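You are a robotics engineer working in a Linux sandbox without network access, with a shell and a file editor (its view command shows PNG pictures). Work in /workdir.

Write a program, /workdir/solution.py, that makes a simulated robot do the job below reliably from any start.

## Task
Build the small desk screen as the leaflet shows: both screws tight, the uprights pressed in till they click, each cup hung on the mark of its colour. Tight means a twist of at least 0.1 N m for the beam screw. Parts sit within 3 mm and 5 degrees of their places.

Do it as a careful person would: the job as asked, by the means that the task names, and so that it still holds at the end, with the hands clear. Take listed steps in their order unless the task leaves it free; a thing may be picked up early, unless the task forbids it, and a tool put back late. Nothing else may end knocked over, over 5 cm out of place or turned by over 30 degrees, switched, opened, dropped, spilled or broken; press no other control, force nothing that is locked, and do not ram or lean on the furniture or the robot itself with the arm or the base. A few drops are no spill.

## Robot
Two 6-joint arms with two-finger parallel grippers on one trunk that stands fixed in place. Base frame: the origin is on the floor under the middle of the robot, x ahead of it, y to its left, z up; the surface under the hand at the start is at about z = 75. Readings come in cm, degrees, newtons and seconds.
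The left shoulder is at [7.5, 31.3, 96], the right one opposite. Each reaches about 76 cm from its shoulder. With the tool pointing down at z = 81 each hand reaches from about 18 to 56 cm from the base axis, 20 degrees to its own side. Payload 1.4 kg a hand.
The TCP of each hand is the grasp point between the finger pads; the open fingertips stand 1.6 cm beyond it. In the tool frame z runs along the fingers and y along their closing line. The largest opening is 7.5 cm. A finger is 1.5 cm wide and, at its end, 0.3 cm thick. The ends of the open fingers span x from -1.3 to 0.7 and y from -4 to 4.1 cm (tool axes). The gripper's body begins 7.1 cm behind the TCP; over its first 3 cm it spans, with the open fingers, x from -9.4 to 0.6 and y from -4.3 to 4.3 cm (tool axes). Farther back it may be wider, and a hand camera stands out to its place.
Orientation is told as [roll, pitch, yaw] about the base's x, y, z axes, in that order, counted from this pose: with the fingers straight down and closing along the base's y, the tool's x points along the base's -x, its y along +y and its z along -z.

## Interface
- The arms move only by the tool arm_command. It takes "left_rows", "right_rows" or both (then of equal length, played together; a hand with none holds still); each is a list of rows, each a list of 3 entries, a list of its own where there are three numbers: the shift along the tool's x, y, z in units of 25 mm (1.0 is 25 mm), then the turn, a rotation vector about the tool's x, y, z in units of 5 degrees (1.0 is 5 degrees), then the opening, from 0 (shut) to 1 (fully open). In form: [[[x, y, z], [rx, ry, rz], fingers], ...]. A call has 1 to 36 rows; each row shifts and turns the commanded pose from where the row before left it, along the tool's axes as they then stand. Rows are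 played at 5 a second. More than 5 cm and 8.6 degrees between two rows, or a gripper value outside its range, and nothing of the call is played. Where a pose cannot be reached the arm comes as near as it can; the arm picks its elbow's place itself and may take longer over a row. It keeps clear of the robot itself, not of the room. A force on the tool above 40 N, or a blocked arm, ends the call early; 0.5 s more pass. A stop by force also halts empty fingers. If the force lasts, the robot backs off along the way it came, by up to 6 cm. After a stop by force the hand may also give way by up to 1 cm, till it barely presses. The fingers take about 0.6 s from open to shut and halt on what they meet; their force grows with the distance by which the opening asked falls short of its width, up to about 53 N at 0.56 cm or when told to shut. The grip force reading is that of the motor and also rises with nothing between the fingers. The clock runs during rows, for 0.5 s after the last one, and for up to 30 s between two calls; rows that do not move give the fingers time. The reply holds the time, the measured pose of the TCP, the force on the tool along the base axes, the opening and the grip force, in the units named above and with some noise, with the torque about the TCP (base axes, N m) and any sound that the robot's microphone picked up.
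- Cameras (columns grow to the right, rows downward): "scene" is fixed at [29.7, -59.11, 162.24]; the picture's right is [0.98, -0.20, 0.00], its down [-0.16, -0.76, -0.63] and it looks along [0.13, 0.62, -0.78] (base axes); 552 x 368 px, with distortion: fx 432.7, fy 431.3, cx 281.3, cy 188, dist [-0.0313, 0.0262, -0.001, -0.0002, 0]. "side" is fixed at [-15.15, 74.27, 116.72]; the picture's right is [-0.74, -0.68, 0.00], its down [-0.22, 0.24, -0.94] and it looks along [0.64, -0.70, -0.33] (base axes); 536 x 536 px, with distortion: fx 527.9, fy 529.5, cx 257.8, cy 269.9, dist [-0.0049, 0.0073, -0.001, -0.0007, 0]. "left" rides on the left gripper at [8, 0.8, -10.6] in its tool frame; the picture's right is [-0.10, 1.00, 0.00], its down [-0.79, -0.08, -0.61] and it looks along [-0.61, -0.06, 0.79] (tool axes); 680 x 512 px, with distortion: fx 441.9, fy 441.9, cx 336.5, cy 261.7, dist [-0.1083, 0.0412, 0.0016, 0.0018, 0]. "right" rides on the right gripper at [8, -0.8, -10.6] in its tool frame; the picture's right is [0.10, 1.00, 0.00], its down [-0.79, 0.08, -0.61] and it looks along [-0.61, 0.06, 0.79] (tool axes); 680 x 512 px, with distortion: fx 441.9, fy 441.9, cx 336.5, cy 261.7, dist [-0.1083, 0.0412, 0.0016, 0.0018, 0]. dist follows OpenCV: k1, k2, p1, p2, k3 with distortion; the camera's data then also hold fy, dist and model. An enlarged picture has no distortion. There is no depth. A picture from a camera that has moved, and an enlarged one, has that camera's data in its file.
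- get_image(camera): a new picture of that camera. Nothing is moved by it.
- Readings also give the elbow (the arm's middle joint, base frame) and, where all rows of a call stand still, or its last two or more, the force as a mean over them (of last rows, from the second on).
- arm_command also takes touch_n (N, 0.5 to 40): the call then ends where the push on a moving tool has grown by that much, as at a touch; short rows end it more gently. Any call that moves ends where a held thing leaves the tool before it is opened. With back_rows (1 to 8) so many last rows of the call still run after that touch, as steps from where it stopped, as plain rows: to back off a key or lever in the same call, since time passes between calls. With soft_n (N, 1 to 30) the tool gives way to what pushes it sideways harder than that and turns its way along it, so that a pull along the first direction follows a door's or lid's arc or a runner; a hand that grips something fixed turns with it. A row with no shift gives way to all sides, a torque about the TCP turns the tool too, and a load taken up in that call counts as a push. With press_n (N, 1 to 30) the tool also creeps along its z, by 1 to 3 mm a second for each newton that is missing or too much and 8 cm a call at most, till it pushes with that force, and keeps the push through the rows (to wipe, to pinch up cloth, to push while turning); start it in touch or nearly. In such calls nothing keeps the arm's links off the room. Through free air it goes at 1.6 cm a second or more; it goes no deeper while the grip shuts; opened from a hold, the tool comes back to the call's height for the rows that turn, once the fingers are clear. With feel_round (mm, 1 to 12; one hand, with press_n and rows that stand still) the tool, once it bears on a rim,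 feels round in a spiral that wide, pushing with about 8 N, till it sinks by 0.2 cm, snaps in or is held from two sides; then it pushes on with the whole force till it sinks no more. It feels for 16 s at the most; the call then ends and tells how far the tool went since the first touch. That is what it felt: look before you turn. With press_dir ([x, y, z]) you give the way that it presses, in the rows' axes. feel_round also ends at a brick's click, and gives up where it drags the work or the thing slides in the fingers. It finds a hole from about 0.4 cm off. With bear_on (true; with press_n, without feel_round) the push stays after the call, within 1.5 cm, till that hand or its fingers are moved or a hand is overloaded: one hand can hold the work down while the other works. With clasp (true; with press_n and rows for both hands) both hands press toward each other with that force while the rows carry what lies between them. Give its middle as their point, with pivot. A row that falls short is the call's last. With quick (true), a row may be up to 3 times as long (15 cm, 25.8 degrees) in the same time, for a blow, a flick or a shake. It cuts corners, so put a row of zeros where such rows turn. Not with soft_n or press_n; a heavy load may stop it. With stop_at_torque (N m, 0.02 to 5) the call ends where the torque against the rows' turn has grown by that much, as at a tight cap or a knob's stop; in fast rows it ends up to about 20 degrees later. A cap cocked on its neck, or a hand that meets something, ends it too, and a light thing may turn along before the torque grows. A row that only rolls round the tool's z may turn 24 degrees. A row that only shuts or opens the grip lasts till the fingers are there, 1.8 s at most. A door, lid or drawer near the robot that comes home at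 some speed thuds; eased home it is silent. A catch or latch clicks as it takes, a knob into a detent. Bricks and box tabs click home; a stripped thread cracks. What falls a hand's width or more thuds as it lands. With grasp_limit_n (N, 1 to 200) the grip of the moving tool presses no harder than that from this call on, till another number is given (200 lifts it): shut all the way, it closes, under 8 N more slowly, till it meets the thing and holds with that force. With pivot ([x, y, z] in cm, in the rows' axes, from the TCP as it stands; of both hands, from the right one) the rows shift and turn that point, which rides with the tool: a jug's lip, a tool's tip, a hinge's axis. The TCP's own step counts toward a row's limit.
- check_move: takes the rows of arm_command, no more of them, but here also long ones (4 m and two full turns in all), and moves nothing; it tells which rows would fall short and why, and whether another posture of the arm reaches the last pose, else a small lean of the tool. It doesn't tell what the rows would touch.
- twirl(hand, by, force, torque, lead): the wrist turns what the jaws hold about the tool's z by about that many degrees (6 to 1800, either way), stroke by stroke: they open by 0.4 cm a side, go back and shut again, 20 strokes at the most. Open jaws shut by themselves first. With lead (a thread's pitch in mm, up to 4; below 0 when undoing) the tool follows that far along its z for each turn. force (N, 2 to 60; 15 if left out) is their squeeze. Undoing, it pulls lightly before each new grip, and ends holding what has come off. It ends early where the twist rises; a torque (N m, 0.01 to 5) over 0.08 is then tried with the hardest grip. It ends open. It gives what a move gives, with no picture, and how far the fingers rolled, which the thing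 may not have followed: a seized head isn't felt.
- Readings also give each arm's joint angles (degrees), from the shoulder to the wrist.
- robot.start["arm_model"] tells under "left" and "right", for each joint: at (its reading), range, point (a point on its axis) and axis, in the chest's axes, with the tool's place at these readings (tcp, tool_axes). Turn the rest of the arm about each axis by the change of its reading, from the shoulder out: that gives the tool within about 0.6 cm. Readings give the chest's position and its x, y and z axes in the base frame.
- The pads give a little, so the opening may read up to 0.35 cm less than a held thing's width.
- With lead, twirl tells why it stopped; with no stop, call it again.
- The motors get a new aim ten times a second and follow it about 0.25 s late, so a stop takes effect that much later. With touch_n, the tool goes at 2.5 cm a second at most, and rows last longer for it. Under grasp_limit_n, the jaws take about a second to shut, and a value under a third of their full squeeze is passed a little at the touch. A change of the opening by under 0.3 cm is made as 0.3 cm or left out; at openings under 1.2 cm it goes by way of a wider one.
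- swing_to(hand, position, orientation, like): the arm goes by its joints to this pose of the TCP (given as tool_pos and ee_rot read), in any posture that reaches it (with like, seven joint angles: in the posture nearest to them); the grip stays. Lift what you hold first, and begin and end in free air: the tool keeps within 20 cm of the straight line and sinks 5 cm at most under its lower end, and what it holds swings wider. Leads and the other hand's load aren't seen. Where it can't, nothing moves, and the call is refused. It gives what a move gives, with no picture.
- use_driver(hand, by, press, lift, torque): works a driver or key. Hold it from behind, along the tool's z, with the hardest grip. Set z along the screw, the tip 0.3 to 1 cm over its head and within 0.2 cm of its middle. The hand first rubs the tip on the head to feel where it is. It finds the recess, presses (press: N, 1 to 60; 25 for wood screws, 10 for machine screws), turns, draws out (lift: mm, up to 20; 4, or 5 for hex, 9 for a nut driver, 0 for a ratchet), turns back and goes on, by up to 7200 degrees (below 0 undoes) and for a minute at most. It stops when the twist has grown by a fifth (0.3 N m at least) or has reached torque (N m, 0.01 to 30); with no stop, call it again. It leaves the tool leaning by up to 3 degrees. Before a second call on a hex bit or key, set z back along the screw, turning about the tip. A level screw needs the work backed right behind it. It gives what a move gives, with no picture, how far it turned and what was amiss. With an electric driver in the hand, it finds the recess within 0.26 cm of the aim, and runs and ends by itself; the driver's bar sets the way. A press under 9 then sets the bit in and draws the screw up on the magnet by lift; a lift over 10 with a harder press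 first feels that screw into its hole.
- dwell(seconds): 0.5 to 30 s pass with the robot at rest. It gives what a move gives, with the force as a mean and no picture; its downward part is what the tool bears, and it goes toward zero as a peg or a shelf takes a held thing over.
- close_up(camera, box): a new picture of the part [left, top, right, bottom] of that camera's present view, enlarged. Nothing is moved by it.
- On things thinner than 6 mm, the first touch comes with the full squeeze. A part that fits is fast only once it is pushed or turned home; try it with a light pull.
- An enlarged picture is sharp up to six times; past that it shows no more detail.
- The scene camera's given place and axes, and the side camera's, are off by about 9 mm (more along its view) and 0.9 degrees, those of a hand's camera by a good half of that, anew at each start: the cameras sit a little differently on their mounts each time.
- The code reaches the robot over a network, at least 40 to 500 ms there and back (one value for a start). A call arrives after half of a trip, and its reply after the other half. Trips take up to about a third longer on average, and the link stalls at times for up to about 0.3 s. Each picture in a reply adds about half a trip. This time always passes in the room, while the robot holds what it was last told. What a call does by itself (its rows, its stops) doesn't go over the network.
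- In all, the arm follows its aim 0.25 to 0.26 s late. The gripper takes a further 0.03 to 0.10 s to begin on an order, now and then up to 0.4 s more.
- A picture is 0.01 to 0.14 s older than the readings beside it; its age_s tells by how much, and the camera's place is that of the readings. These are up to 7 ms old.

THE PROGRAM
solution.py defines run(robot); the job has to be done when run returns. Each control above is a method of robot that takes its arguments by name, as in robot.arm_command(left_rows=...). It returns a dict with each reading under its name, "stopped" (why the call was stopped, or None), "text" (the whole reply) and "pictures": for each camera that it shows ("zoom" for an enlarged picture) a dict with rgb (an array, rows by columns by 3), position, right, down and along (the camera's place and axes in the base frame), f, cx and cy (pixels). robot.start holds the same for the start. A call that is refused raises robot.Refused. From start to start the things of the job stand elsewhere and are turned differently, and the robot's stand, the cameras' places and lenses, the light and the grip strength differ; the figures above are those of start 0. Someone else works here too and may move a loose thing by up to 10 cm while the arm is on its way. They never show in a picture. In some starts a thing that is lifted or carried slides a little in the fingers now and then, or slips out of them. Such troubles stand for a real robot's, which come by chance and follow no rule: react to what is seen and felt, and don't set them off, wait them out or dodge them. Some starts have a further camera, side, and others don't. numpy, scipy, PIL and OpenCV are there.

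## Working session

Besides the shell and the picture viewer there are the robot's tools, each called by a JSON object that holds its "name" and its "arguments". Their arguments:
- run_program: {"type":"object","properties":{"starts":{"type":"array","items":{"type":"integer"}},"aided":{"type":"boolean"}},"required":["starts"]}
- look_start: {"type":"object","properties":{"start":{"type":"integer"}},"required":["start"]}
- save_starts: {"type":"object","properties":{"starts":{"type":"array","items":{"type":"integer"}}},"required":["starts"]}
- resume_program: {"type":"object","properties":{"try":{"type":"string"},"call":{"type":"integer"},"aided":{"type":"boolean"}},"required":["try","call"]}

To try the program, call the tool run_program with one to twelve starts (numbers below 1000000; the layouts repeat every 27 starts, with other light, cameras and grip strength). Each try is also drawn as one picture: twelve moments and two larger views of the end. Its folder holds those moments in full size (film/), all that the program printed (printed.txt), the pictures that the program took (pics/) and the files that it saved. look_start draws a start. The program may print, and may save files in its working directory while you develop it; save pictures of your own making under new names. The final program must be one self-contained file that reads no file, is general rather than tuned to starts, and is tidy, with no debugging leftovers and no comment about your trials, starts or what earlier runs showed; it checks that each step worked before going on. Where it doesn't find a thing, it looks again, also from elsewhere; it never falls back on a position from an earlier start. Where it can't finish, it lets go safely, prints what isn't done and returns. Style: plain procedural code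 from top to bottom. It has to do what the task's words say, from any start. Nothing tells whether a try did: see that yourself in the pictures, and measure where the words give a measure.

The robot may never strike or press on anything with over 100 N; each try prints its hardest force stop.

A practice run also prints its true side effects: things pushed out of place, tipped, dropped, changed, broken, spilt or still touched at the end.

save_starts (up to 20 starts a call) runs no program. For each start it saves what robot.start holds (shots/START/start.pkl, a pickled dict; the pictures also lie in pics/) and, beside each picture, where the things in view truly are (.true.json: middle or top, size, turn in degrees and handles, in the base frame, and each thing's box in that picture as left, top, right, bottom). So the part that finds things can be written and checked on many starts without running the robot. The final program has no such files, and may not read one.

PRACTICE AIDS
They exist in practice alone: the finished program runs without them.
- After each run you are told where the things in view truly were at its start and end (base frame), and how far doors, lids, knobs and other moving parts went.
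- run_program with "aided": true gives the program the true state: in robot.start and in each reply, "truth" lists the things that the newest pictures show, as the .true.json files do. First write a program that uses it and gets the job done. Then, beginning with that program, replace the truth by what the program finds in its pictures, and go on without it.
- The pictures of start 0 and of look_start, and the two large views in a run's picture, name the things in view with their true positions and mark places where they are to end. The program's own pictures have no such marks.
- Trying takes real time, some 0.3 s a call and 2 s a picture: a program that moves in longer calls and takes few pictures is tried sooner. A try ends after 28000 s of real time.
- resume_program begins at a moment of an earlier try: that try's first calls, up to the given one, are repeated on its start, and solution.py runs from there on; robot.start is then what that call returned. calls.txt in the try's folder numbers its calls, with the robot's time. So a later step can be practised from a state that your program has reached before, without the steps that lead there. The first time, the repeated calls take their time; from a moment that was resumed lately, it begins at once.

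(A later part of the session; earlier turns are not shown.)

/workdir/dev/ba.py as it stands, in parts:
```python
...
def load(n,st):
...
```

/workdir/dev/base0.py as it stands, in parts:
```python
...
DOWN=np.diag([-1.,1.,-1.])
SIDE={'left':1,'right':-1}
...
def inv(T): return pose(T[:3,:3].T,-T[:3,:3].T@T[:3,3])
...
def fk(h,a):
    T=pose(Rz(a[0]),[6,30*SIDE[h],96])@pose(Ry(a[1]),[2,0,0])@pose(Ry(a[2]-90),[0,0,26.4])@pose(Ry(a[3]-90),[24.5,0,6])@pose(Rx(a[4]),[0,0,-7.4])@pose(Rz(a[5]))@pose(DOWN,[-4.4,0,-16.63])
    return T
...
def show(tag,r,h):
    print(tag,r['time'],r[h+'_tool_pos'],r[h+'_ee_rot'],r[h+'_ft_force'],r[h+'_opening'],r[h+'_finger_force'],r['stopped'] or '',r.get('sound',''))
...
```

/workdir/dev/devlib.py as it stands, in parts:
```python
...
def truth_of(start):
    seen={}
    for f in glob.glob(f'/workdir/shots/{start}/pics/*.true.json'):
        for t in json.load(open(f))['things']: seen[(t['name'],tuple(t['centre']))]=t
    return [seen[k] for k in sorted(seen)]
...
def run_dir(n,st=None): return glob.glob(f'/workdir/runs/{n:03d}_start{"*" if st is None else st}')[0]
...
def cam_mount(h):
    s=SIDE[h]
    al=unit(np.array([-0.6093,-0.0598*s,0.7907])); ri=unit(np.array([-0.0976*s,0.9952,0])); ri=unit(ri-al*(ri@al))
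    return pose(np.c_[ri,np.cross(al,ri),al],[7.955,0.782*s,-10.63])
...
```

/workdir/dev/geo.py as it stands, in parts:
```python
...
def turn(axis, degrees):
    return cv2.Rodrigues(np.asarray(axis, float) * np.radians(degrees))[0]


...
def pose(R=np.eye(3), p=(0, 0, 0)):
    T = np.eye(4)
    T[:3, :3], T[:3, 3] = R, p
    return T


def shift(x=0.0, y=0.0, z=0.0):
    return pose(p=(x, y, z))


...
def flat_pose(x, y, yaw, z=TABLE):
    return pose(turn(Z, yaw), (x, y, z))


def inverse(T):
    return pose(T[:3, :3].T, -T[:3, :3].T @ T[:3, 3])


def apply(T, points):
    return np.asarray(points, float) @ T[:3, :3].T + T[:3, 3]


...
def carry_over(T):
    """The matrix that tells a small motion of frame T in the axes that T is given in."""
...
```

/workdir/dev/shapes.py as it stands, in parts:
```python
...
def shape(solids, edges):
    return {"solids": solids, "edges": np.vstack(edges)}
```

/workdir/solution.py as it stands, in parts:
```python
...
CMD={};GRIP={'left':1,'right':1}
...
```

```bash
cd /workdir/dev; cat > ke2.py <<'E'
from devlib import *
from scipy.optimize import least_squares
out=pickle.load(open('kin.pkl','rb'))
def frames(h,a):
    L=[pose(turn(Z,a[0]),[6,30*SIDE[h],96]),pose(turn(Y,a[1]),[2,0,0]),pose(turn(Y,a[2]-90),[0,0,26.4]),pose(turn(Y,a[3]-90),[24.5,0,6]),pose(turn(X,a[4]),[0,0,-7.4]),pose(turn(Z,a[5])),pose(DOWN,[-4.4,0,-16.63])]
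    F=[shift(6,30*SIDE[h],96)]; T=np.eye(4)
    for l in L: T=T@l; F.append(T)
    return F
AX=[5,4,4,4,3,5]
def torques(F):
    # gravity torque per joint for rough masses
    ms=[(2,apply(F[2],[0,0,13]),1.0),(3,apply(F[3],[14,0,5]),0.9),(4,apply(F[4],[0,0,-5]),0.4),(5,apply(F[5],[0,0,0]),0.3),(6,apply(F[7],[-3,0,-9]),0.8)]
    return np.array([sum(m*9.81*np.cross(p-F[j][:3,3],-Z)@F[j][:3,AX[j-1]-3]/100 for k,p,m in ms if k>=j) for j in range(1,7)])
def design(h,r,dirs):
    F=frames(h,r['q']); C0=F[7]@cam_mount(h); A=[carry_over(inverse(C0)@f) for f in F]; q=r['q']
    Jq=np.array([A[j+1][:,AX[j]] for j in range(6)]).T
    t=torques(F)
    return dict(off=(Jq,2.0),mount=(np.eye(6),[.4]*6),base=(A[0],[.5,.5,.5,1,1,1]),sag=(Jq[:,1:5]*t[1:5],0.5),gain=(Jq*(q-[0,0,100,60,0,0])/50,0.7),
       lens=(np.hstack([A[j][:,:3] for j in (1,2,3,4)]),0.2),twist=(np.hstack([A[j][:,3:] for j in range(1,6)]),0.5),play=(Jq*dirs,0.2),gsign=(Jq[:,4:]*np.tanh(t[4:]/0.03),0.3),
       sin=(np.hstack([Jq*np.sin(np.radians(q)),Jq*np.cos(np.radians(q))]),1.0)),gap(C0,r['C']),F,Jq
if __name__=='__main__':
  for terms in(['off','mount'],['off','mount','base'],['off','mount','base','play'],['off','mount','base','play','sag'],['off','mount','base','play','gain'],['off','mount','base','play','lens'],['off','mount','base','play','twist'],['off','mount','base','play','sin'],['off','mount','base','play','gsign'],['off','mount','base','play','sag','lens','twist','gain'],['off','mount','play','gain','sag']):
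    R=[];show=[]
    for (st,h),rows in out.items():
        rows=rows[2:]
        ds=[design(h,r,np.sign(r['q']-rows[i-1]['q']) if i else 0) for i,r in enumerate(rows)]
        # repeats: approach from the side on which it stopped
        for i in range(1,len(rows)):
            if abs(rows[i]['q']-rows[i-1]['q']).max()<4: ds[i]=design(h,rows[i],-np.sign(rows[i]['q']-rows[i-1]['q']))
        A=np.array([np.hstack([d[0][t][0]*d[0][t][1] for t in terms]) for d in ds]); y=np.array([d[1] for d in ds])
        W=np.array([np.linalg.inv(r['cov']+np.diag([.04]*3+[.08]*3)**2) for r in rows])
        H=np.einsum('nij,nik,nkl->njl',A,W,A); b=np.einsum('nij,nik,nk->nj',A,W,y); I=np.eye(A.shape[2])
        x=np.linalg.solve(H.sum(0)+I,b.sum(0))
        for i in range(len(rows)):
            xi=np.linalg.solve(H.sum(0)-H[i]+I,b.sum(0)-b[i]); R.append(carry_over(cam_mount(h))@(y[i]-A[i]@xi))
        sc=np.concatenate([np.ones(ds[0][0][t][0].shape[1])*ds[0][0][t][1] for t in terms]); show.append(x*sc)
    print(terms,np.sqrt((np.array(R)**2).mean(0)).round(3))
    if terms[-1] in('play','sag'): print(np.array(show))
E
python3 ke2.py
```

```text
['off', 'mount'] [0.23 0.21 0.2  0.33 0.33 0.23]
['off', 'mount', 'base'] [0.1  0.08 0.06 0.17 0.19 0.19]
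['off', 'mount', 'base', 'play'] [0.08 0.06 0.05 0.14 0.18 0.13]
[[-0.27  0.71  0.13  1.41  0.27  0.17  0.43  0.29 -0.3  -0.3   0.38  0.17  0.69  0.15 -0.44  0.18 -1.21 -0.07 -0.13 -0.03 -0.04 -0.05 -0.13 -0.06]
 [ 0.77  0.4  -0.48 -1.67 -3.3   1.15 -0.27 -0.16  0.05  0.09  0.33  0.27 -0.75  0.46 -0.2   0.01 -0.3   0.19 -0.04 -0.01 -0.04 -0.08 -0.14 -0.11]
 [-0.08  0.68 -0.68 -1.67 -0.81 -1.12  0.16  0.23 -0.34 -0.32  0.03  0.04 -0.96  0.28 -0.41  0.38 -0.82 -0.02 -0.15 -0.02 -0.03 -0.06 -0.1  -0.04]
 [ 0.05  0.37 -0.08  1.01 -0.38  3.22  0.17  0.19 -0.21 -0.23 -0.08 -0.27  0.27  0.36 -0.34 -0.27 -0.5   0.01 -0.14 -0.04 -0.03 -0.1  -0.08 -0.09]
 [-0.11  0.29  0.2   1.22  0.33 -2.12  0.14  0.74 -0.23 -0.33  0.06  0.12  0.6  -0.07 -0.31  0.14 -0.51 -0.03 -0.1   0.01  0.03 -0.03 -0.07 -0.07]
 [-0.17  1.08  0.54  3.27  1.52 -0.33 -0.5  -0.3   0.02 -0.64  0.08  0.22  1.53 -0.36 -0.56 -0.16 -1.34 -0.04 -0.13 -0.05 -0.02 -0.05 -0.1  -0.11]
 [ 0.13  0.55  0.03 -1.09 -1.07 -0.49 -0.22  0.09 -0.07  0.    0.06  0.13 -0.47  0.12 -0.22  0.39 -1.    0.03 -0.12  0.01 -0.02 -0.06 -0.17 -0.09]
 [ 0.22  0.41  0.64  1.14 -1.14  3.2   0.15  0.1   0.76 -0.45 -0.38 -0.5   0.7   0.23 -0.51 -0.32 -1.04  0.06 -0.13 -0.03 -0.   -0.02 -0.09 -0.04]]
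['off', 'mount', 'base', 'play', 'sag'] [0.07 0.05 0.04 0.09 0.1  0.11]
[[-0.26  0.92 -0.12  0.92  0.35  0.13  0.41  0.18 -0.2  -0.18  0.35  0.15  0.7   0.13 -0.13 -0.05 -1.6  -0.07 -0.13 -0.05 -0.01 -0.03 -0.11 -0.07  0.03  0.13  0.43
   0.79]
 [ 0.75  0.27 -1.05 -1.89 -3.42  1.25 -0.27 -0.29  0.2   0.18  0.35  0.28 -0.81  0.49  0.02  0.29 -0.4   0.19 -0.04 -0.03 -0.04 -0.07 -0.13 -0.1   0.04  0.14  0.27
   0.64]
 [-0.09  0.44 -0.55 -1.93 -0.71 -1.12  0.15  0.17 -0.28 -0.26 -0.01  0.01 -0.94  0.25 -0.23  0.2  -0.92 -0.02 -0.14 -0.04 -0.02 -0.01 -0.09 -0.05  0.04  0.03  0.26
   0.54]
 [ 0.02  0.22 -0.19  0.77 -0.37  3.27  0.18  0.09 -0.08 -0.13 -0.13 -0.31  0.27  0.4  -0.16 -0.09 -0.75  0.01 -0.14 -0.05 -0.03 -0.05 -0.07 -0.09  0.04  0.06  0.44
   0.74]
 [-0.09  0.12  0.54  0.96  0.41 -2.18  0.14  0.62 -0.13 -0.27  0.04  0.11  0.65 -0.14 -0.08 -0.07 -0.73 -0.02 -0.09 -0.03  0.   -0.01 -0.05 -0.06  0.04  0.01  0.42
   0.87]
 [-0.21  0.44  0.56  3.18  1.52 -0.27 -0.51 -0.41  0.19 -0.54  0.07  0.21  1.58 -0.33 -0.43 -0.06 -1.33 -0.05 -0.12 -0.05 -0.03 -0.04 -0.1  -0.11  0.05  0.04  0.44
   0.62]
 [ 0.13  0.37 -0.06 -1.22 -1.   -0.53 -0.22  0.01  0.01  0.06  0.13  0.19 -0.47  0.07 -0.13  0.1  -1.15  0.03 -0.12 -0.02 -0.03 -0.03 -0.13 -0.08  0.05  0.03  0.43
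   0.73]
 [ 0.22  0.07 -0.12  1.24 -1.16  3.2   0.16 -0.02  0.88 -0.41 -0.38 -0.5   0.75  0.27 -0.45 -0.18 -1.21  0.06 -0.13 -0.03 -0.   -0.03 -0.08 -0.03  0.05  0.15  0.25
   0.77]]
['off', 'mount', 'base', 'play', 'gain'] [0.07 0.06 0.05 0.1  0.11 0.12]
['off', 'mount', 'base', 'play', 'lens'] [0.07 0.06 0.06 0.14 0.18 0.13]
['off', 'mount', 'base', 'play', 'twist'] [0.08 0.06 0.05 0.14 0.16 0.14]
['off', 'mount', 'base', 'play', 'sin'] [0.07 0.06 0.05 0.11 0.11 0.12]
['off', 'mount', 'base', 'play', 'gsign'] [0.08 0.07 0.05 0.13 0.17 0.12]
['off', 'mount', 'base', 'play', 'sag', 'lens', 'twist', 'gain'] [0.08 0.05 0.04 0.1  0.1  0.13]
['off', 'mount', 'play', 'gain', 'sag'] [0.18 0.16 0.15 0.33 0.36 0.24]
[[ 0.07  1.64 -1.24  0.97  0.74 -0.4   0.36  0.1  -0.12 -0.21  0.37  0.21 -0.14  0.   -0.03 -0.06 -0.11  0.   -0.14  0.61 -0.2  -0.33  0.87 -0.09 -0.16  0.12  0.41
   0.73]
 [ 2.02 -1.5  -0.12 -1.64 -3.69  0.18 -0.18 -0.35  0.14 -0.09  0.35  0.31 -0.02 -0.08 -0.15 -0.12 -0.09 -0.11  0.12 -0.33  0.35  0.09 -0.41 -0.05  0.18  0.06 -0.07
   0.74]
 [-0.4  -6.54  7.54 -3.67 -0.09 -0.76  0.1   0.37 -0.7  -0.25 -0.12 -0.08 -0.11 -0.07 -0.    0.07 -0.02 -0.05  0.44 -4.    0.14  0.45  0.68 -0.11  0.91 -0.93  1.4
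   1.54]
 [ 0.43  1.55 -2.67  1.16 -0.77  3.1   0.25 -0.03  0.09 -0.25 -0.1  -0.3  -0.13 -0.08  0.05 -0.02 -0.1  -0.09 -0.1   0.94  0.12 -0.07 -0.    0.01 -0.14  0.34  0.06
  -0.12]
 [ 0.05  1.7  -2.76  1.51  0.56 -2.47  0.11  0.42  0.13 -0.41  0.06  0.15 -0.11  0.01  0.05  0.   -0.04 -0.07 -0.18  0.76 -0.19 -0.44 -0.06  0.02 -0.17  0.34  0.11
   0.25]
 [-1.12  4.45 -5.12  2.75  1.29  0.84 -0.57 -0.37  0.04 -0.5   0.08  0.18 -0.17 -0.09 -0.19 -0.06  0.01 -0.07 -0.52  1.04  0.17 -0.13  0.01  0.01 -0.31  0.65  0.12
   0.82]
 [ 0.01 -3.27  2.28 -1.93 -0.39 -0.38 -0.23  0.11 -0.25 -0.07  0.04  0.11 -0.13 -0.1  -0.1  -0.06 -0.08 -0.1   0.38 -1.9   0.22  0.43 -0.21 -0.01  0.45 -0.16  0.56
  -0.51]
 [ 0.46  2.01 -3.88  1.   -1.77  3.32  0.19 -0.12  1.03 -0.6  -0.42 -0.55 -0.14  0.    0.05  0.05 -0.07  0.   -0.26  0.89  0.22  0.3   0.16 -0.06 -0.17  0.64  0.08
   0.16]]
```

```bash
cd /workdir/dev; python3 -c "
from devlib import *
L=pickle.load(open(run_dir(9,0)+'/log.pkl','rb'))
print(L[10]['read']); print({k:v for k,v in L[10]['pic'].items() if k!='rgb'})
import mont
fs=[f for s in range(20) for f in glob.glob(f'/workdir/shots/{s}/pics/000_side.png')]
print(len(fs)); 
ims=[cv2.resize(cv2.imread(f),(640,640)) for f in fs[:6]]
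cv2.imwrite('/tmp/g.png',np.vstack([np.hstack(ims[:3]),np.hstack(ims[3:])]))
"
```

```text
{'stopped': None, 'text': 'time: 21.5\nleft_tool_pos: [29.2, 21.52, 94.66]\nleft_ee_rot: [38.3, -14.9, -25.0]\nleft_ft_force: [3.9, -2.1, 1.2]\nleft_mean force: [2.75, -2.19, 0.77]\nleft_ft_torque: [0.01, 0.14, -0.04]\nleft_opening: 7.51\nleft_finger_force: 0.0\nleft_joint angles: [42.8, 0.9, 0.0, 118.0, 60.8, 130.7, 22.9]\nleft_elbow: [7.81, 28.31, 122.4]\nright_tool_pos: [24.01, -30.09, 97.02]\nright_ee_rot: [0.1, 8.7, 0.2]\nright_ft_force: [1.6, -0.3, 0.2]\nright_mean force: [1.42, 0.01, 0.45]\nright_ft_torque: [-0.01, 0.01, 0.01]\nright_opening: 7.48\nright_finger_force: 0.0\nright_joint angles: [-0.2, -2.4, 0.0, 111.3, 79.8, 89.9, -0.4]\nright_elbow: [6.9, -30.0, 122.4]\nchest position: [-0.02, -0.0, 96.0]\nchest axes: [[1.0, 0.0, 0.0], [0.0, 1.0, 0.0], [0.0, 0.0, 1.0]]', 'time': 21.5, 'left_tool_pos': [29.2, 21.52, 94.66], 'left_ee_rot': [38.3, -14.9, -25.0], 'left_ft_force': [3.9, -2.1, 1.2], 'left_mean force': [2.75, -2.19, 0.77], 'left_ft_torque': [0.01, 0.14, -0.04], 'left_opening': 7.51, 'left_finger_force': 0.0, 'left_joint angles': [42.8, 0.9, 0.0, 118.0, 60.8, 130.7, 22.9], 'left_elbow': [7.81, 28.31, 122.4], 'right_tool_pos': [24.01, -30.09, 97.02], 'right_ee_rot': [0.1, 8.7, 0.2], 'right_ft_force': [1.6, -0.3, 0.2], 'right_mean force': [1.42, 0.01, 0.45], 'right_ft_torque': [-0.01, 0.01, 0.01], 'right_opening': 7.48, 'right_finger_force': 0.0, 'right_joint angles': [-0.2, -2.4, 0.0, 111.3, 79.8, 89.9, -0.4], 'right_elbow': [6.9, -30.0, 122.4], 'chest position': [-0.02, -0.0, 96.0], 'chest axes': [[1.0, 0.0, 0.0], [0.0, 1.0, 0.0], [0.0, 0.0, 1.0]]}
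{'position': array([ 17.61,  20.28, 101.13]), 'right': array([0.27, 0.73, 0.62]), 'down': array([ 0.4 , -0.67,  0.62]), 'along': array([ 0.87,  0.08, -0.48]), 'f': 441.9, 'cx': 336.5, 'cy': 261.7, 'fy': 441.9, 'dist': array([-0.11,  0.04,  0.  ,  0.  ,  0.  ]), 'model': 'radial', 'age_s': 0.036}
20
```

View /tmp/g.png

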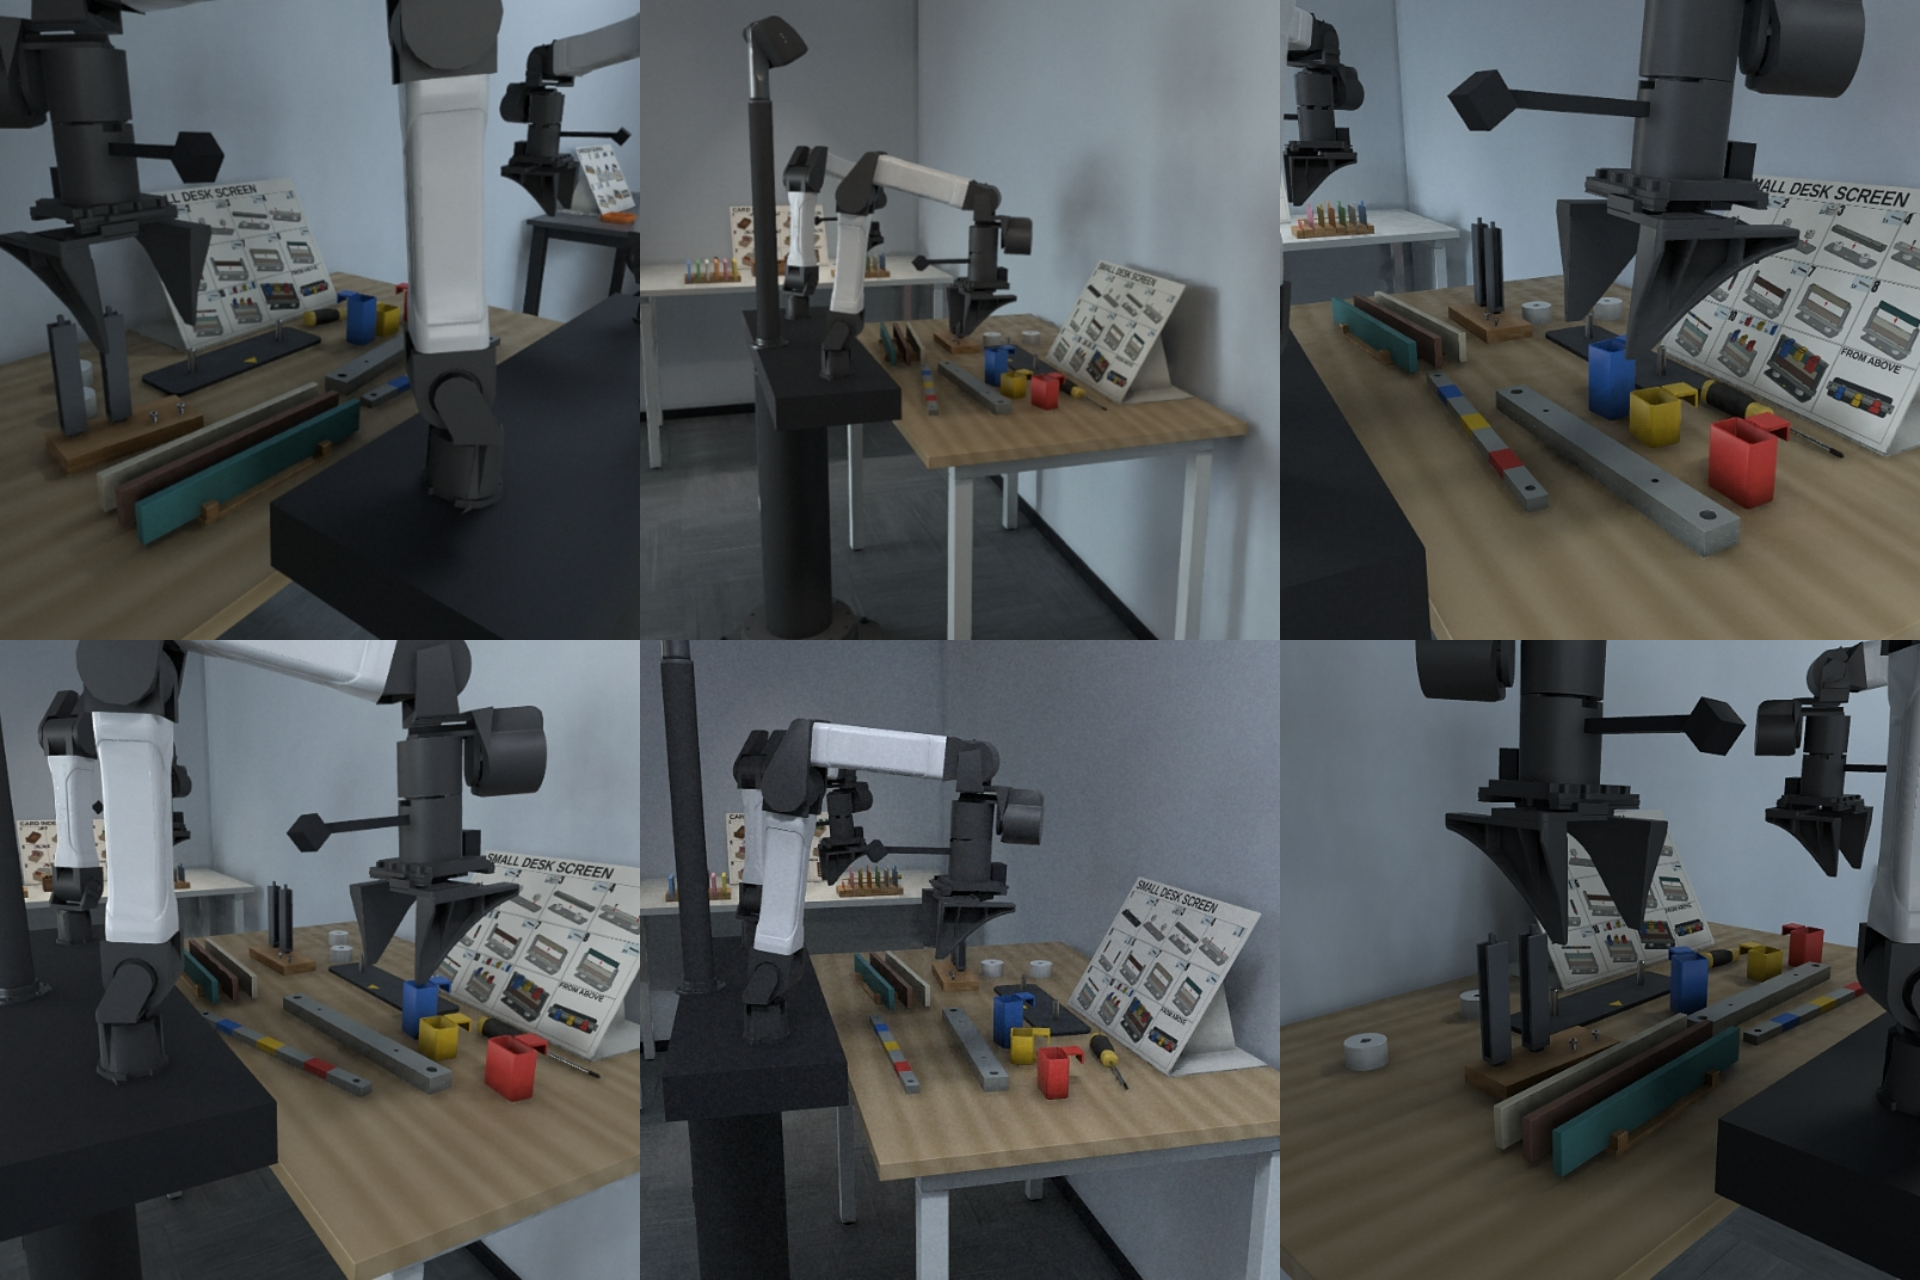

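```bash
cd /workdir/dev; cat > kin.py <<'E'
from see import *
# ---------------------------------------------------------------- the arms' geometry

BASE = {"left": np.array([6.0, 30.0, 96.0]), "right": np.array([6.0, -30.0, 96.0])}
LINKS = np.array([[0, 0, 0], [2, 0, 0], [0, 0, 26.4], [24.5, 0, 6], [0, 0, -7.4], [0, 0, 0]])
AXES = [2, 1, 1, 1, 0, 2]
ZEROS = np.array([0, 0, 90, 90, 0, 0])
FLANGE = pose(DOWN, (-4.4, 0, -16.63))


def link_frames(hand, angles):
    """The frames of the six joints and of the tool, for any number of sets of joint angles."""
    angles = np.radians(np.asarray(angles, float) - ZEROS)
    T, frames = pose(p=BASE[hand]), []
    for j, axis in enumerate(AXES):
        step = np.zeros(angles.shape[:-1] + (4, 4)) + pose(p=LINKS[j])
        u, v, c, s = (axis + 1) % 3, (axis + 2) % 3, np.cos(angles[..., j]), np.sin(angles[..., j])
        step[..., u, u], step[..., u, v], step[..., v, u], step[..., v, v] = c, -s, s, c
        T = T @ step
        frames.append(T)
    return frames + [T @ FLANGE]


def joints_for(hand, T):
    """Joint angles that put the tool at T (any number of poses), and the degrees left to their limits."""
    x, z = T[..., :3, 0], T[..., :3, 2]
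    wrist = T[..., :3, 3] - 16.63 * z - 4.4 * x - BASE[hand]
    first = np.arctan2(wrist[..., 1], wrist[..., 0])
    out = np.stack([np.cos(first), np.sin(first), 0 * first], -1)
    side = np.cross(Z, out)
    pitch = np.arctan2(-(z * out).sum(-1), -z[..., 2])
    reach, rise = (wrist * out).sum(-1) - 2 + 7.4 * np.sin(pitch), wrist[..., 2] + 7.4 * np.cos(pitch)
    upper, fore, span = 26.4, np.hypot(24.5, 6), np.hypot(reach, rise)
    bend = np.arccos(np.clip((span ** 2 - upper ** 2 - fore ** 2) / (2 * upper * fore), -1, 1))
    second = np.arctan2(reach, rise) - np.arctan2(fore * np.sin(bend), upper + fore * np.cos(bend))
    third = bend + np.arctan2(6, 24.5)
    fifth = np.arcsin(np.clip((z * side).sum(-1), -1, 1))
    axle = out * np.cos(pitch)[..., None] - Z * np.sin(pitch)[..., None]
    sixth = np.arctan2((np.cross(axle, x) * z).sum(-1), -(axle * x).sum(-1))
    angles = np.degrees(np.stack([first, second, third, pitch + np.pi - second - third, fifth, sixth], -1))
    room = np.minimum(angles - [-140, -80, 0, -88, -88, -118], [140, 118, 160, 88, 88, 118] - angles).min(-1)
    return angles, np.minimum(room, 4 * (upper + fore - span))
E
cat > t.py <<'E'
from kin import *
import base0
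rng=np.random.default_rng(0)
for i in range(3):
    q=rng.uniform([-50,-10,60,20,-40,-100],[50,40,120,80,40,100]); T=link_frames('left',q)[-1]
    print(abs(T-base0.fk('left',q)).max(),joints_for('left',T)[0]-q)
def grasps(points,c,tilts):
    G=[];info=[]
    for p in points:
        for s in(1,-1):
            y=s*c; R=np.c_[np.cross(y,-Z),y,-Z]
            for t in tilts: G.append(pose(R@turn(Y,-t),p)); info.append((p,s,t))
    return np.array(G),info
G,_=grasps([(0,0,0)],Y,[30]); print(G[0].round(2))
def best(h,G,poses):
    m=np.min([joints_for(h,T@G[0])[1] for T in poses],0); i=m.argmax(); return m[i],G[1][i]
for x in(34,37,40):
  for y in(-6,-2,2):
    for az in(40,50,60,70):
        F=flat_pose(x,y,az-180); row=[]
        for h in('left',):
            G=grasps([(0,0,0)],Y,[0])
            # screws: roll range with margin>2
            for u in(-10,10):
                ok=[joints_for(h,F@pose(turn(Z,a)@DOWN,(u,0,8)))[1]>3 for a in range(0,360,10)]; row.append(10*sum(ok))
            G=grasps([(0,0,z) for z in(6,9,12)],Y,range(-20,61,10))
            for u in(-17.2,17.2): row.append(best(h,G,[F@shift(u,0,6.2),F@shift(u,0,9)])[0])
            G=grasps([(0,0,3.6)],Y,range(-25,36,5)); m=best(h,G,[F@shift(0,0,6.2),F@shift(0,0,22.3)]); row+=[m[0],m[1][2]]
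        h='right'
        G=grasps([(0,0,1.3)],Y,range(-25,36,5)); m=best(h,G,[F@shift(0,0,20.2),F@shift(0,0,23)]); row+=[m[0],m[1][2]]
        for h in HANDS:
          for u in(-9,0,9):
            G=grasps([(0,0,0)],X,range(-20,51,10)); row.append(best(h,G,[F@shift(u,-3.5,20.5),F@shift(u,-3.5,24)])[0])
        print(x,y,az,np.array(row).round(0).astype(int))
E
python3 t.py
```

```text
0.0 [ 0. -0.  0. -0.  0.  0.]
1.1102230246251565e-16 [-0. -0. -0.  0.  0.  0.]
0.0 [ 0.  0.  0. -0. -0. -0.]
[[-0.87  0.    0.5   0.  ]
 [ 0.    1.    0.    0.  ]
 [-0.5   0.   -0.87  0.  ]
 [ 0.    0.    0.    1.  ]]
34 -6 40 [240 240  27  29 -22   5  47  35  53  51  53 -10   8  12]
34 -6 50 [240 140  20  33  -4 -25  48  35  49  52  50  -9   7  11]
34 -6 60 [240  90  19  35   7 -25  46  35  46  52  50   1  13  16]
34 -6 70 [250  50  28  36  15  35  43  35  45  49  37  16  25  29]
34 -2 40 [240 240  36  36  -8 -10  48  35  48  44  47 -17   7  14]
34 -2 50 [240 240  27  37  -1 -25  48  35  43  45  53 -18   3  10]
34 -2 60 [240 240  23  37   8 -25  47  35  42  47  49 -17   9  14]
34 -2 70 [240 170  26  42  16  35  44  35  41  49  51   6  20  25]
34 2 40 [240 250  41  36   0 -20  47  35  44  42  42 -14   6  15]
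34 2 50 [250 240  36  41   0 -20  48  35  42  42  44 -18  -1   9]
34 2 60 [250 240  28  44   8 -25  47  35  43  41  50 -17   2  11]
34 2 70 [250 240  27  48  15  35  44  35  41  43  48 -13  13  20]
37 -6 40 [140 150  21  20 -21   0  49  35  48  52  49 -18   4  10]
37 -6 50 [240  90  16  25 -19  25  48  35  54  52  52 -18   7  12]
37 -6 60 [240  40  15  28  -1 -25  45  35  51  49  47   1  15  20]
37 -6 70 [240  10  24  29  10 -25  41  35  50  52  35  19  30  35]
37 -2 40 [240 240  30  28 -11 -25  48  35  54  49  50 -17   3  11]
37 -2 50 [240 240  27  30  -9 -25  48  35  49  49  53 -17   1  10]
37 -2 60 [240 160  21  35   2 -25  46  35  45  51  51 -15   9  15]
37 -2 70 [240 100  23  40  11 -25  42  35  43  50  48   8  24  31]
37 2 40 [240 240  40  29  -1 -25  41  35  50  43  42 -21   0  12]
37 2 50 [240 240  36  39  -6 -15  42  35  45  42  47 -26  -8   7]
37 2 60 [240 240  26  40   3 -25  40  35  42  44  51 -18   2  12]
37 2 70 [240 240  24  40  11 -25  38  35  42  46  50  -9  17  26]
40 -6 40 [ 70 100  15  11 -19  10  48  35  53  48  49 -17   0   9]
40 -6 50 [120  60   9  16 -18  15  46  35  48  49  54 -16   6  13]
40 -6 60 [200  10  10  19 -13  35  44  35  51  51  44   1  19  26]
40 -6 70 [240   0  18  21   3 -25  39  35  54  54  32  18  34  37]
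40 -2 40 [130 240  27  20 -20  15  43  35  49  54  54 -23  -4   9]
40 -2 50 [240 160  22  26 -21  10  43  35  53  54  49 -19  -1  10]
40 -2 60 [240 100  17  29  -6 -25  41  35  51  53  54 -12  11  20]
40 -2 70 [240  60  19  31   6 -25  38  35  48  49  45   5  28  37]
40 2 40 [240 240  32  23  -2 -25  35  35  51  48  46 -30 -11   9]
40 2 50 [240 240  31  31 -14 -15  35  35  51  47  50 -32 -19   6]
40 2 60 [240 240  23  32  -3 -25  33  35  46  48  52 -22   0  13]
40 2 70 [240 150  21  37   6 -25  31  35  43  50  53  -9  20  31]
```

```bash
cd /workdir/dev; cat > t.py <<'E'
from kin import *
from devlib import truth_of
import itertools
def grasps(points,c,tilts):
    G=[];info=[]
    for p in points:
        for s in(1,-1):
            y=s*c; R=np.c_[np.cross(y,-Z),y,-Z]
            for t in tilts: G.append(pose(R@turn(Y,-t),p)); info.append((p,s,t))
    return np.array(G),info
def best(h,G,poses):
    m=np.min([joints_for(h,T@G[0])[1] for T in poses],0); i=m.argmax(); return m[i],G[1][i]
Gs=np.array([pose(turn(Z,a)@DOWN) for a in range(0,360,10)])
Gu=grasps([(0,0,z) for z in(6,9,12)],Y,range(-20,61,10)); Gl=grasps([(u,0,2.2) for u in(-6,-3,0,3,6)],Y,range(-15,31,5))
C=[]
for x in range(30,46):
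  for y in range(-12,6):
    for az in range(30,81,5):
        F=flat_pose(x,y,az-180)
        sc=min(10*(joints_for('left',F@shift(u,0,8)@Gs)[1]>4).sum() for u in(-10,10))
        if sc<100: continue
        up=min(best('left',Gu,[F@shift(u,0,6.2),F@shift(u,0,9)])[0] for u in(-17.2,17.2))
        sl=best('left',Gl,[F@shift(0,0,6.2),F@shift(0,0,22.3)])
        C.append((x,y,az,sc,up,sl[0],sl[1],F))
pts=np.array([[a,b,0] for a in np.linspace(-17,17,18) for b in(-5,5)]+[[a,b,0] for a in(-19,19) for b in(-2,0,2)]+[[a,b,0] for a in(-17,17) for b in(-3.5,3.5)])
for st in range(20):
    obs=[t for t in truth_of(st) if t['name'] in('felt slat','slat rest','fittings block')]
    up=[t for t in truth_of(st) if t['name']=='grooved upright']; c=(np.array(up[0]['centre'])+up[1]['centre'])/2
    obs.append(dict(centre=c+turn(Z,up[0]['yaw'])@[3.65,-1.5,0],size=[18.5,8],yaw=up[0]['yaw']))
    res=[]
    for x,y,az,sc,u,sl,g,F in C:
        P=apply(F,pts); d=min(np.linalg.norm(np.maximum(abs(apply(inverse(flat_pose(*t['centre'][:2],t['yaw'])),P)[:,:2])-np.array(t['size'][:2])/2,0),axis=1).min() for t in obs)
        if d>1.5 and P[:,0].min()>20.5: res.append((min(sl,sc/15,u),x,y,az,sc,round(u),round(sl),g,round(d,1)))
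    res.sort(key=lambda r:-r[0]); print(st,res[0])
E
time python3 t.py
```

```text
0 (np.float64(15.545191298577407), 38, 5, 30, np.int64(240), 25, 16, ((-6, 0, 2.2), -1, 30), np.float64(1.8))
1 (np.float64(12.302415867972229), 38, 3, 30, np.int64(240), 24, 12, ((-6, 0, 2.2), -1, 30), np.float64(1.5))
2 (np.float64(15.545191298577407), 38, 5, 30, np.int64(240), 25, 16, ((-6, 0, 2.2), -1, 30), np.float64(3.3))
3 (np.float64(15.545191298577407), 38, 5, 30, np.int64(240), 25, 16, ((-6, 0, 2.2), -1, 30), np.float64(1.8))
4 (np.float64(14.017221274395567), 40, 5, 30, np.int64(220), 24, 14, ((-6, 0, 2.2), -1, 30), np.float64(1.7))
5 (np.float64(12.302415867972229), 38, 3, 30, np.int64(240), 24, 12, ((-6, 0, 2.2), -1, 30), np.float64(1.9))
6 (np.float64(15.545191298577407), 38, 5, 30, np.int64(240), 25, 16, ((-6, 0, 2.2), -1, 30), np.float64(2.3))
7 (np.float64(14.017221274395567), 40, 5, 30, np.int64(220), 24, 14, ((-6, 0, 2.2), -1, 30), np.float64(2.0))
8 (np.float64(14.017221274395567), 40, 5, 30, np.int64(220), 24, 14, ((-6, 0, 2.2), -1, 30), np.float64(2.0))
9 (np.float64(16.0), 35, 0, 70, np.int64(240), 25, 16, ((6, 0, 2.2), 1, 30), np.float64(1.8))
10 (np.float64(16.0), 38, 5, 75, np.int64(240), 25, 16, ((6, 0, 2.2), 1, 30), np.float64(1.8))
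11 (np.float64(12.0), 40, 4, 30, np.int64(180), 23, 12, ((-6, 0, 2.2), -1, 30), np.float64(1.6))
12 (np.float64(13.217175152900282), 39, 4, 30, np.int64(240), 24, 13, ((-6, 0, 2.2), -1, 30), np.float64(1.8))
13 (np.float64(14.017221274395567), 40, 5, 30, np.int64(220), 24, 14, ((-6, 0, 2.2), -1, 30), np.float64(1.6))
14 (np.float64(14.017221274395567), 40, 5, 30, np.int64(220), 24, 14, ((-6, 0, 2.2), -1, 30), np.float64(2.2))
15 (np.float64(12.302415867972229), 38, 3, 30, np.int64(240), 24, 12, ((-6, 0, 2.2), -1, 30), np.float64(2.1))
16 (np.float64(8.482702363471233), 38, 1, 30, np.int64(200), 22, 8, ((-6, 0, 2.2), -1, 30), np.float64(1.5))
17 (np.float64(16.0), 33, 0, 65, np.int64(240), 26, 16, ((6, 0, 2.2), 1, 30), np.float64(2.2))
18 (np.float64(12.302415867972229), 38, 3, 30, np.int64(240), 24, 12, ((-6, 0, 2.2), -1, 30), np.float64(1.7))
19 (np.float64(11.4313528771535), 39, 3, 30, np.int64(210), 23, 11, ((-6, 0, 2.2), -1, 30), np.float64(1.8))
real	0m5.581s
user	0m5.762s
sys	0m0.020s
```

```bash
cd /workdir/dev; cat > mk.py <<'E'
import sys,re
out=''
for f in sys.argv[1:]:
    s=open(f if f.endswith('.py') else f+'.py').read()
    s=re.sub(r'(?m)^from \w+ import \*\n','',s)
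    out+=('\n\n' if out else '')+s
open('/workdir/solution.py','w').write(out)
E
cat > e1.py <<'E'
import pickle
LOG=[];CMD={}
def rpy(R):
    M=R@DOWN; return np.degrees([np.arctan2(M[2,1],M[2,2]),-np.arcsin(M[2,0]),np.arctan2(M[1,0],M[0,0])])
def run(robot):
    def go(qs,tag,n=1,still=0):
        rows={}
        for h in HANDS:
            rr=[]
            for k in range(n):
                q=CMD[h]+(qs[h]-CMD[h])/(n-k); d=gap(link_frames(h,CMD[h])[-1],link_frames(h,q)[-1]); CMD[h]=q
                rr.append([(d[:3]/2.5).tolist(),(d[3:]/5).tolist(),1])
            rows[h+'_rows']=rr+[[[0,0,0],[0,0,0],1]]*still
        r=robot.arm_command(**rows); LOG.append((tag,{h:CMD[h].copy() for h in HANDS},{k:v for k,v in r.items() if k not in('pictures','truth')}))
    for pi,T0 in enumerate([pose(DOWN,(28,30,98)),pose(turn(Y,-30)@DOWN,(50,22,105)),pose(turn(Z,90)@turn(Y,-25)@DOWN,(44,5,96))]):
        Q={}
        for h in HANDS:
            m=np.diag([1,SIDE[h],1,1]); T=m@T0@m
            if pi==2: T=shift(-3,SIDE[h]*20*0,0)@T if h=='left' else pose(turn(Z,90)@turn(Y,-25)@DOWN,(44,-30,92))
            if pi==2 and h=='left': T=pose(turn(Z,20)@turn(Y,-25)@DOWN,(38,8,96))
            robot.swing_to(hand=h,position=T[:3,3].tolist(),orientation=rpy(T[:3,:3]).tolist()); Q[h]=CMD[h]=joints_for(h,T)[0]
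        step=np.array([0.1,0.25,0.3,0.25,0.2,0.2]); k=0
        for d in [1]*9+[-1]*16+[1]*7:
            k+=d; go({h:Q[h]+k*step for h in HANDS},('stair',pi,k))
        go(dict(CMD),('still',pi,0),1,10)
        for j in range(4):
            rng=np.random.default_rng(j+10*pi); d=rng.choice([-1,1],6)*np.array([2,2,2,3,3,3])
            go({h:Q[h]+d for h in HANDS},('jump',pi,j),3); go(dict(CMD),('still',pi,0),1,4)
    pickle.dump(LOG,open('log.pkl','wb'))
E
python3 mk.py geo shapes see kin e1
```

```text
(no output)
```

{"name": "run_program", "arguments": {"starts": [0,1], "aided": true}}

```text
start 0: the program ran to its end; ended at 128 s after 129 calls; force stops 0; side effects: none; picture: runs/010_start0/film.png
truly, at the start (base frame, cm): screen foot middle [61.5, 7.0, 77.4], turned -90.0 degrees; round spacer middle [72.6, 31.4, 76.5], turned -164.0 degrees; round spacer middle [63.0, 36.4, 76.5], turned -167.0 degrees; short beam middle [42.4, -13.1, 76.2], turned -84.0 degrees; felt slat middle [34.7, 29.9, 77.8], turned -92.0 degrees; felt slat middle [38.5, 29.8, 77.8], turned -92.0 degrees; felt slat middle [30.9, 30.0, 77.8], turned -92.0 degrees; top rail middle [33.5, -12.7, 75.7], turned -92.0 degrees; pen cup middle [53.1, -14.9, 79.4], turned -84.0 degrees; clip cup middle [52.9, -22.1, 77.7], turned -92.0 degrees; note cup middle [52.6, -33.1, 78.4], turned -83.0 degrees; beam screw middle [49.5, 32.5, 77.2], turned 172.0 degrees; grooved upright middle [53.8, 41.5, 84.5], turned -98.0 degrees; beam screw middle [49.0, 28.5, 77.2], turned 172.0 degrees; grooved upright middle [53.0, 35.5, 84.5], turned -98.0 degrees; slat rest middle [34.7, 29.9, 76.0], turned -92.0 degrees
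truly, at the end (base frame, cm): screen foot middle [61.5, 7.0, 77.4], turned -90.0 degrees; round spacer middle [72.6, 31.4, 76.5], turned -164.0 degrees; round spacer middle [63.0, 36.4, 76.5], turned -167.0 degrees; short beam middle [42.4, -13.1, 76.2], turned -84.0 degrees; felt slat middle [34.7, 29.9, 77.8], turned -92.0 degrees; felt slat middle [38.5, 29.8, 77.8], turned -92.0 degrees; felt slat middle [30.9, 30.0, 77.8], turned -92.0 degrees; top rail middle [33.5, -12.7, 75.7], turned -92.0 degrees; pen cup middle [53.1, -14.9, 79.4], turned -84.0 degrees; clip cup middle [52.9, -22.1, 77.7], turned -92.0 degrees; note cup middle [52.6, -33.1, 78.4], turned -83.0 degrees; beam screw middle [49.5, 32.5, 77.2], turned 172.0 degrees; grooved upright middle [53.8, 41.5, 84.5], turned -98.0 degrees; beam screw middle [49.0, 28.5, 77.2], turned 172.0 degrees; grooved upright middle [53.0, 35.5, 84.5], turned -98.0 degrees; cross screwdriver middle [62.3, -23.4, 76.5], turned -104.0 degrees

start 1: the program ran to its end; ended at 137 s after 129 calls; force stops 0; side effects: none; picture: runs/010_start1/film.png
truly, at the start (base frame, cm): screen foot middle [61.5, 7.0, 77.4], turned -90.0 degrees; round spacer middle [72.4, 26.9, 76.5], turned -145.0 degrees; round spacer middle [61.0, 28.6, 76.5], turned -175.0 degrees; short beam middle [40.6, -14.1, 76.2], turned -87.0 degrees; felt slat middle [33.6, 26.3, 77.8], turned -98.0 degrees; felt slat middle [37.4, 25.8, 77.8], turned -98.0 degrees; felt slat middle [29.8, 26.8, 77.8], turned -98.0 degrees; top rail middle [30.8, -11.2, 75.7], turned -103.0 degrees; pen cup middle [49.2, -10.2, 79.4], turned -74.0 degrees; clip cup middle [49.7, -20.4, 77.7], turned -70.0 degrees; note cup middle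 [53.5, -29.9, 78.4], turned -74.0 degrees; beam screw middle [48.8, 26.0, 77.2], turned 179.0 degrees; grooved upright middle [51.9, 35.5, 84.5], turned -91.0 degrees; beam screw middle [48.8, 22.0, 77.2], turned 179.0 degrees; grooved upright middle [51.8, 29.5, 84.5], turned -91.0 degrees; slat rest middle [33.6, 26.3, 76.0], turned -98.0 degrees
truly, at the end (base frame, cm): screen foot middle [61.5, 7.0, 77.4], turned -90.0 degrees; round spacer middle [72.4, 26.9, 76.5], turned -145.0 degrees; round spacer middle [61.0, 28.6, 76.5], turned -175.0 degrees; short beam middle [40.6, -14.1, 76.2], turned -87.0 degrees; felt slat middle [33.6, 26.3, 77.8], turned -98.0 degrees; felt slat middle [37.4, 25.8, 77.8], turned -98.0 degrees; felt slat middle [29.8, 26.8, 77.8], turned -98.0 degrees; top rail middle [30.8, -11.2, 75.7], turned -103.0 degrees; pen cup middle [49.2, -10.2, 79.4], turned -74.0 degrees; clip cup middle [49.7, -20.4, 77.7], turned -70.0 degrees; note cup middle [53.5, -29.9, 78.4], turned -74.0 degrees; beam screw middle [48.8, 26.0, 77.2], turned 179.0 degrees; grooved upright middle [51.9, 35.5, 84.5], turned -91.0 degrees; beam screw middle [48.8, 22.0, 77.2], turned 179.0 degrees; grooved upright middle [51.8, 29.5, 84.5], turned -91.0 degrees; cross screwdriver middle [62.3, -28.1, 76.5], turned -83.0 degrees
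```

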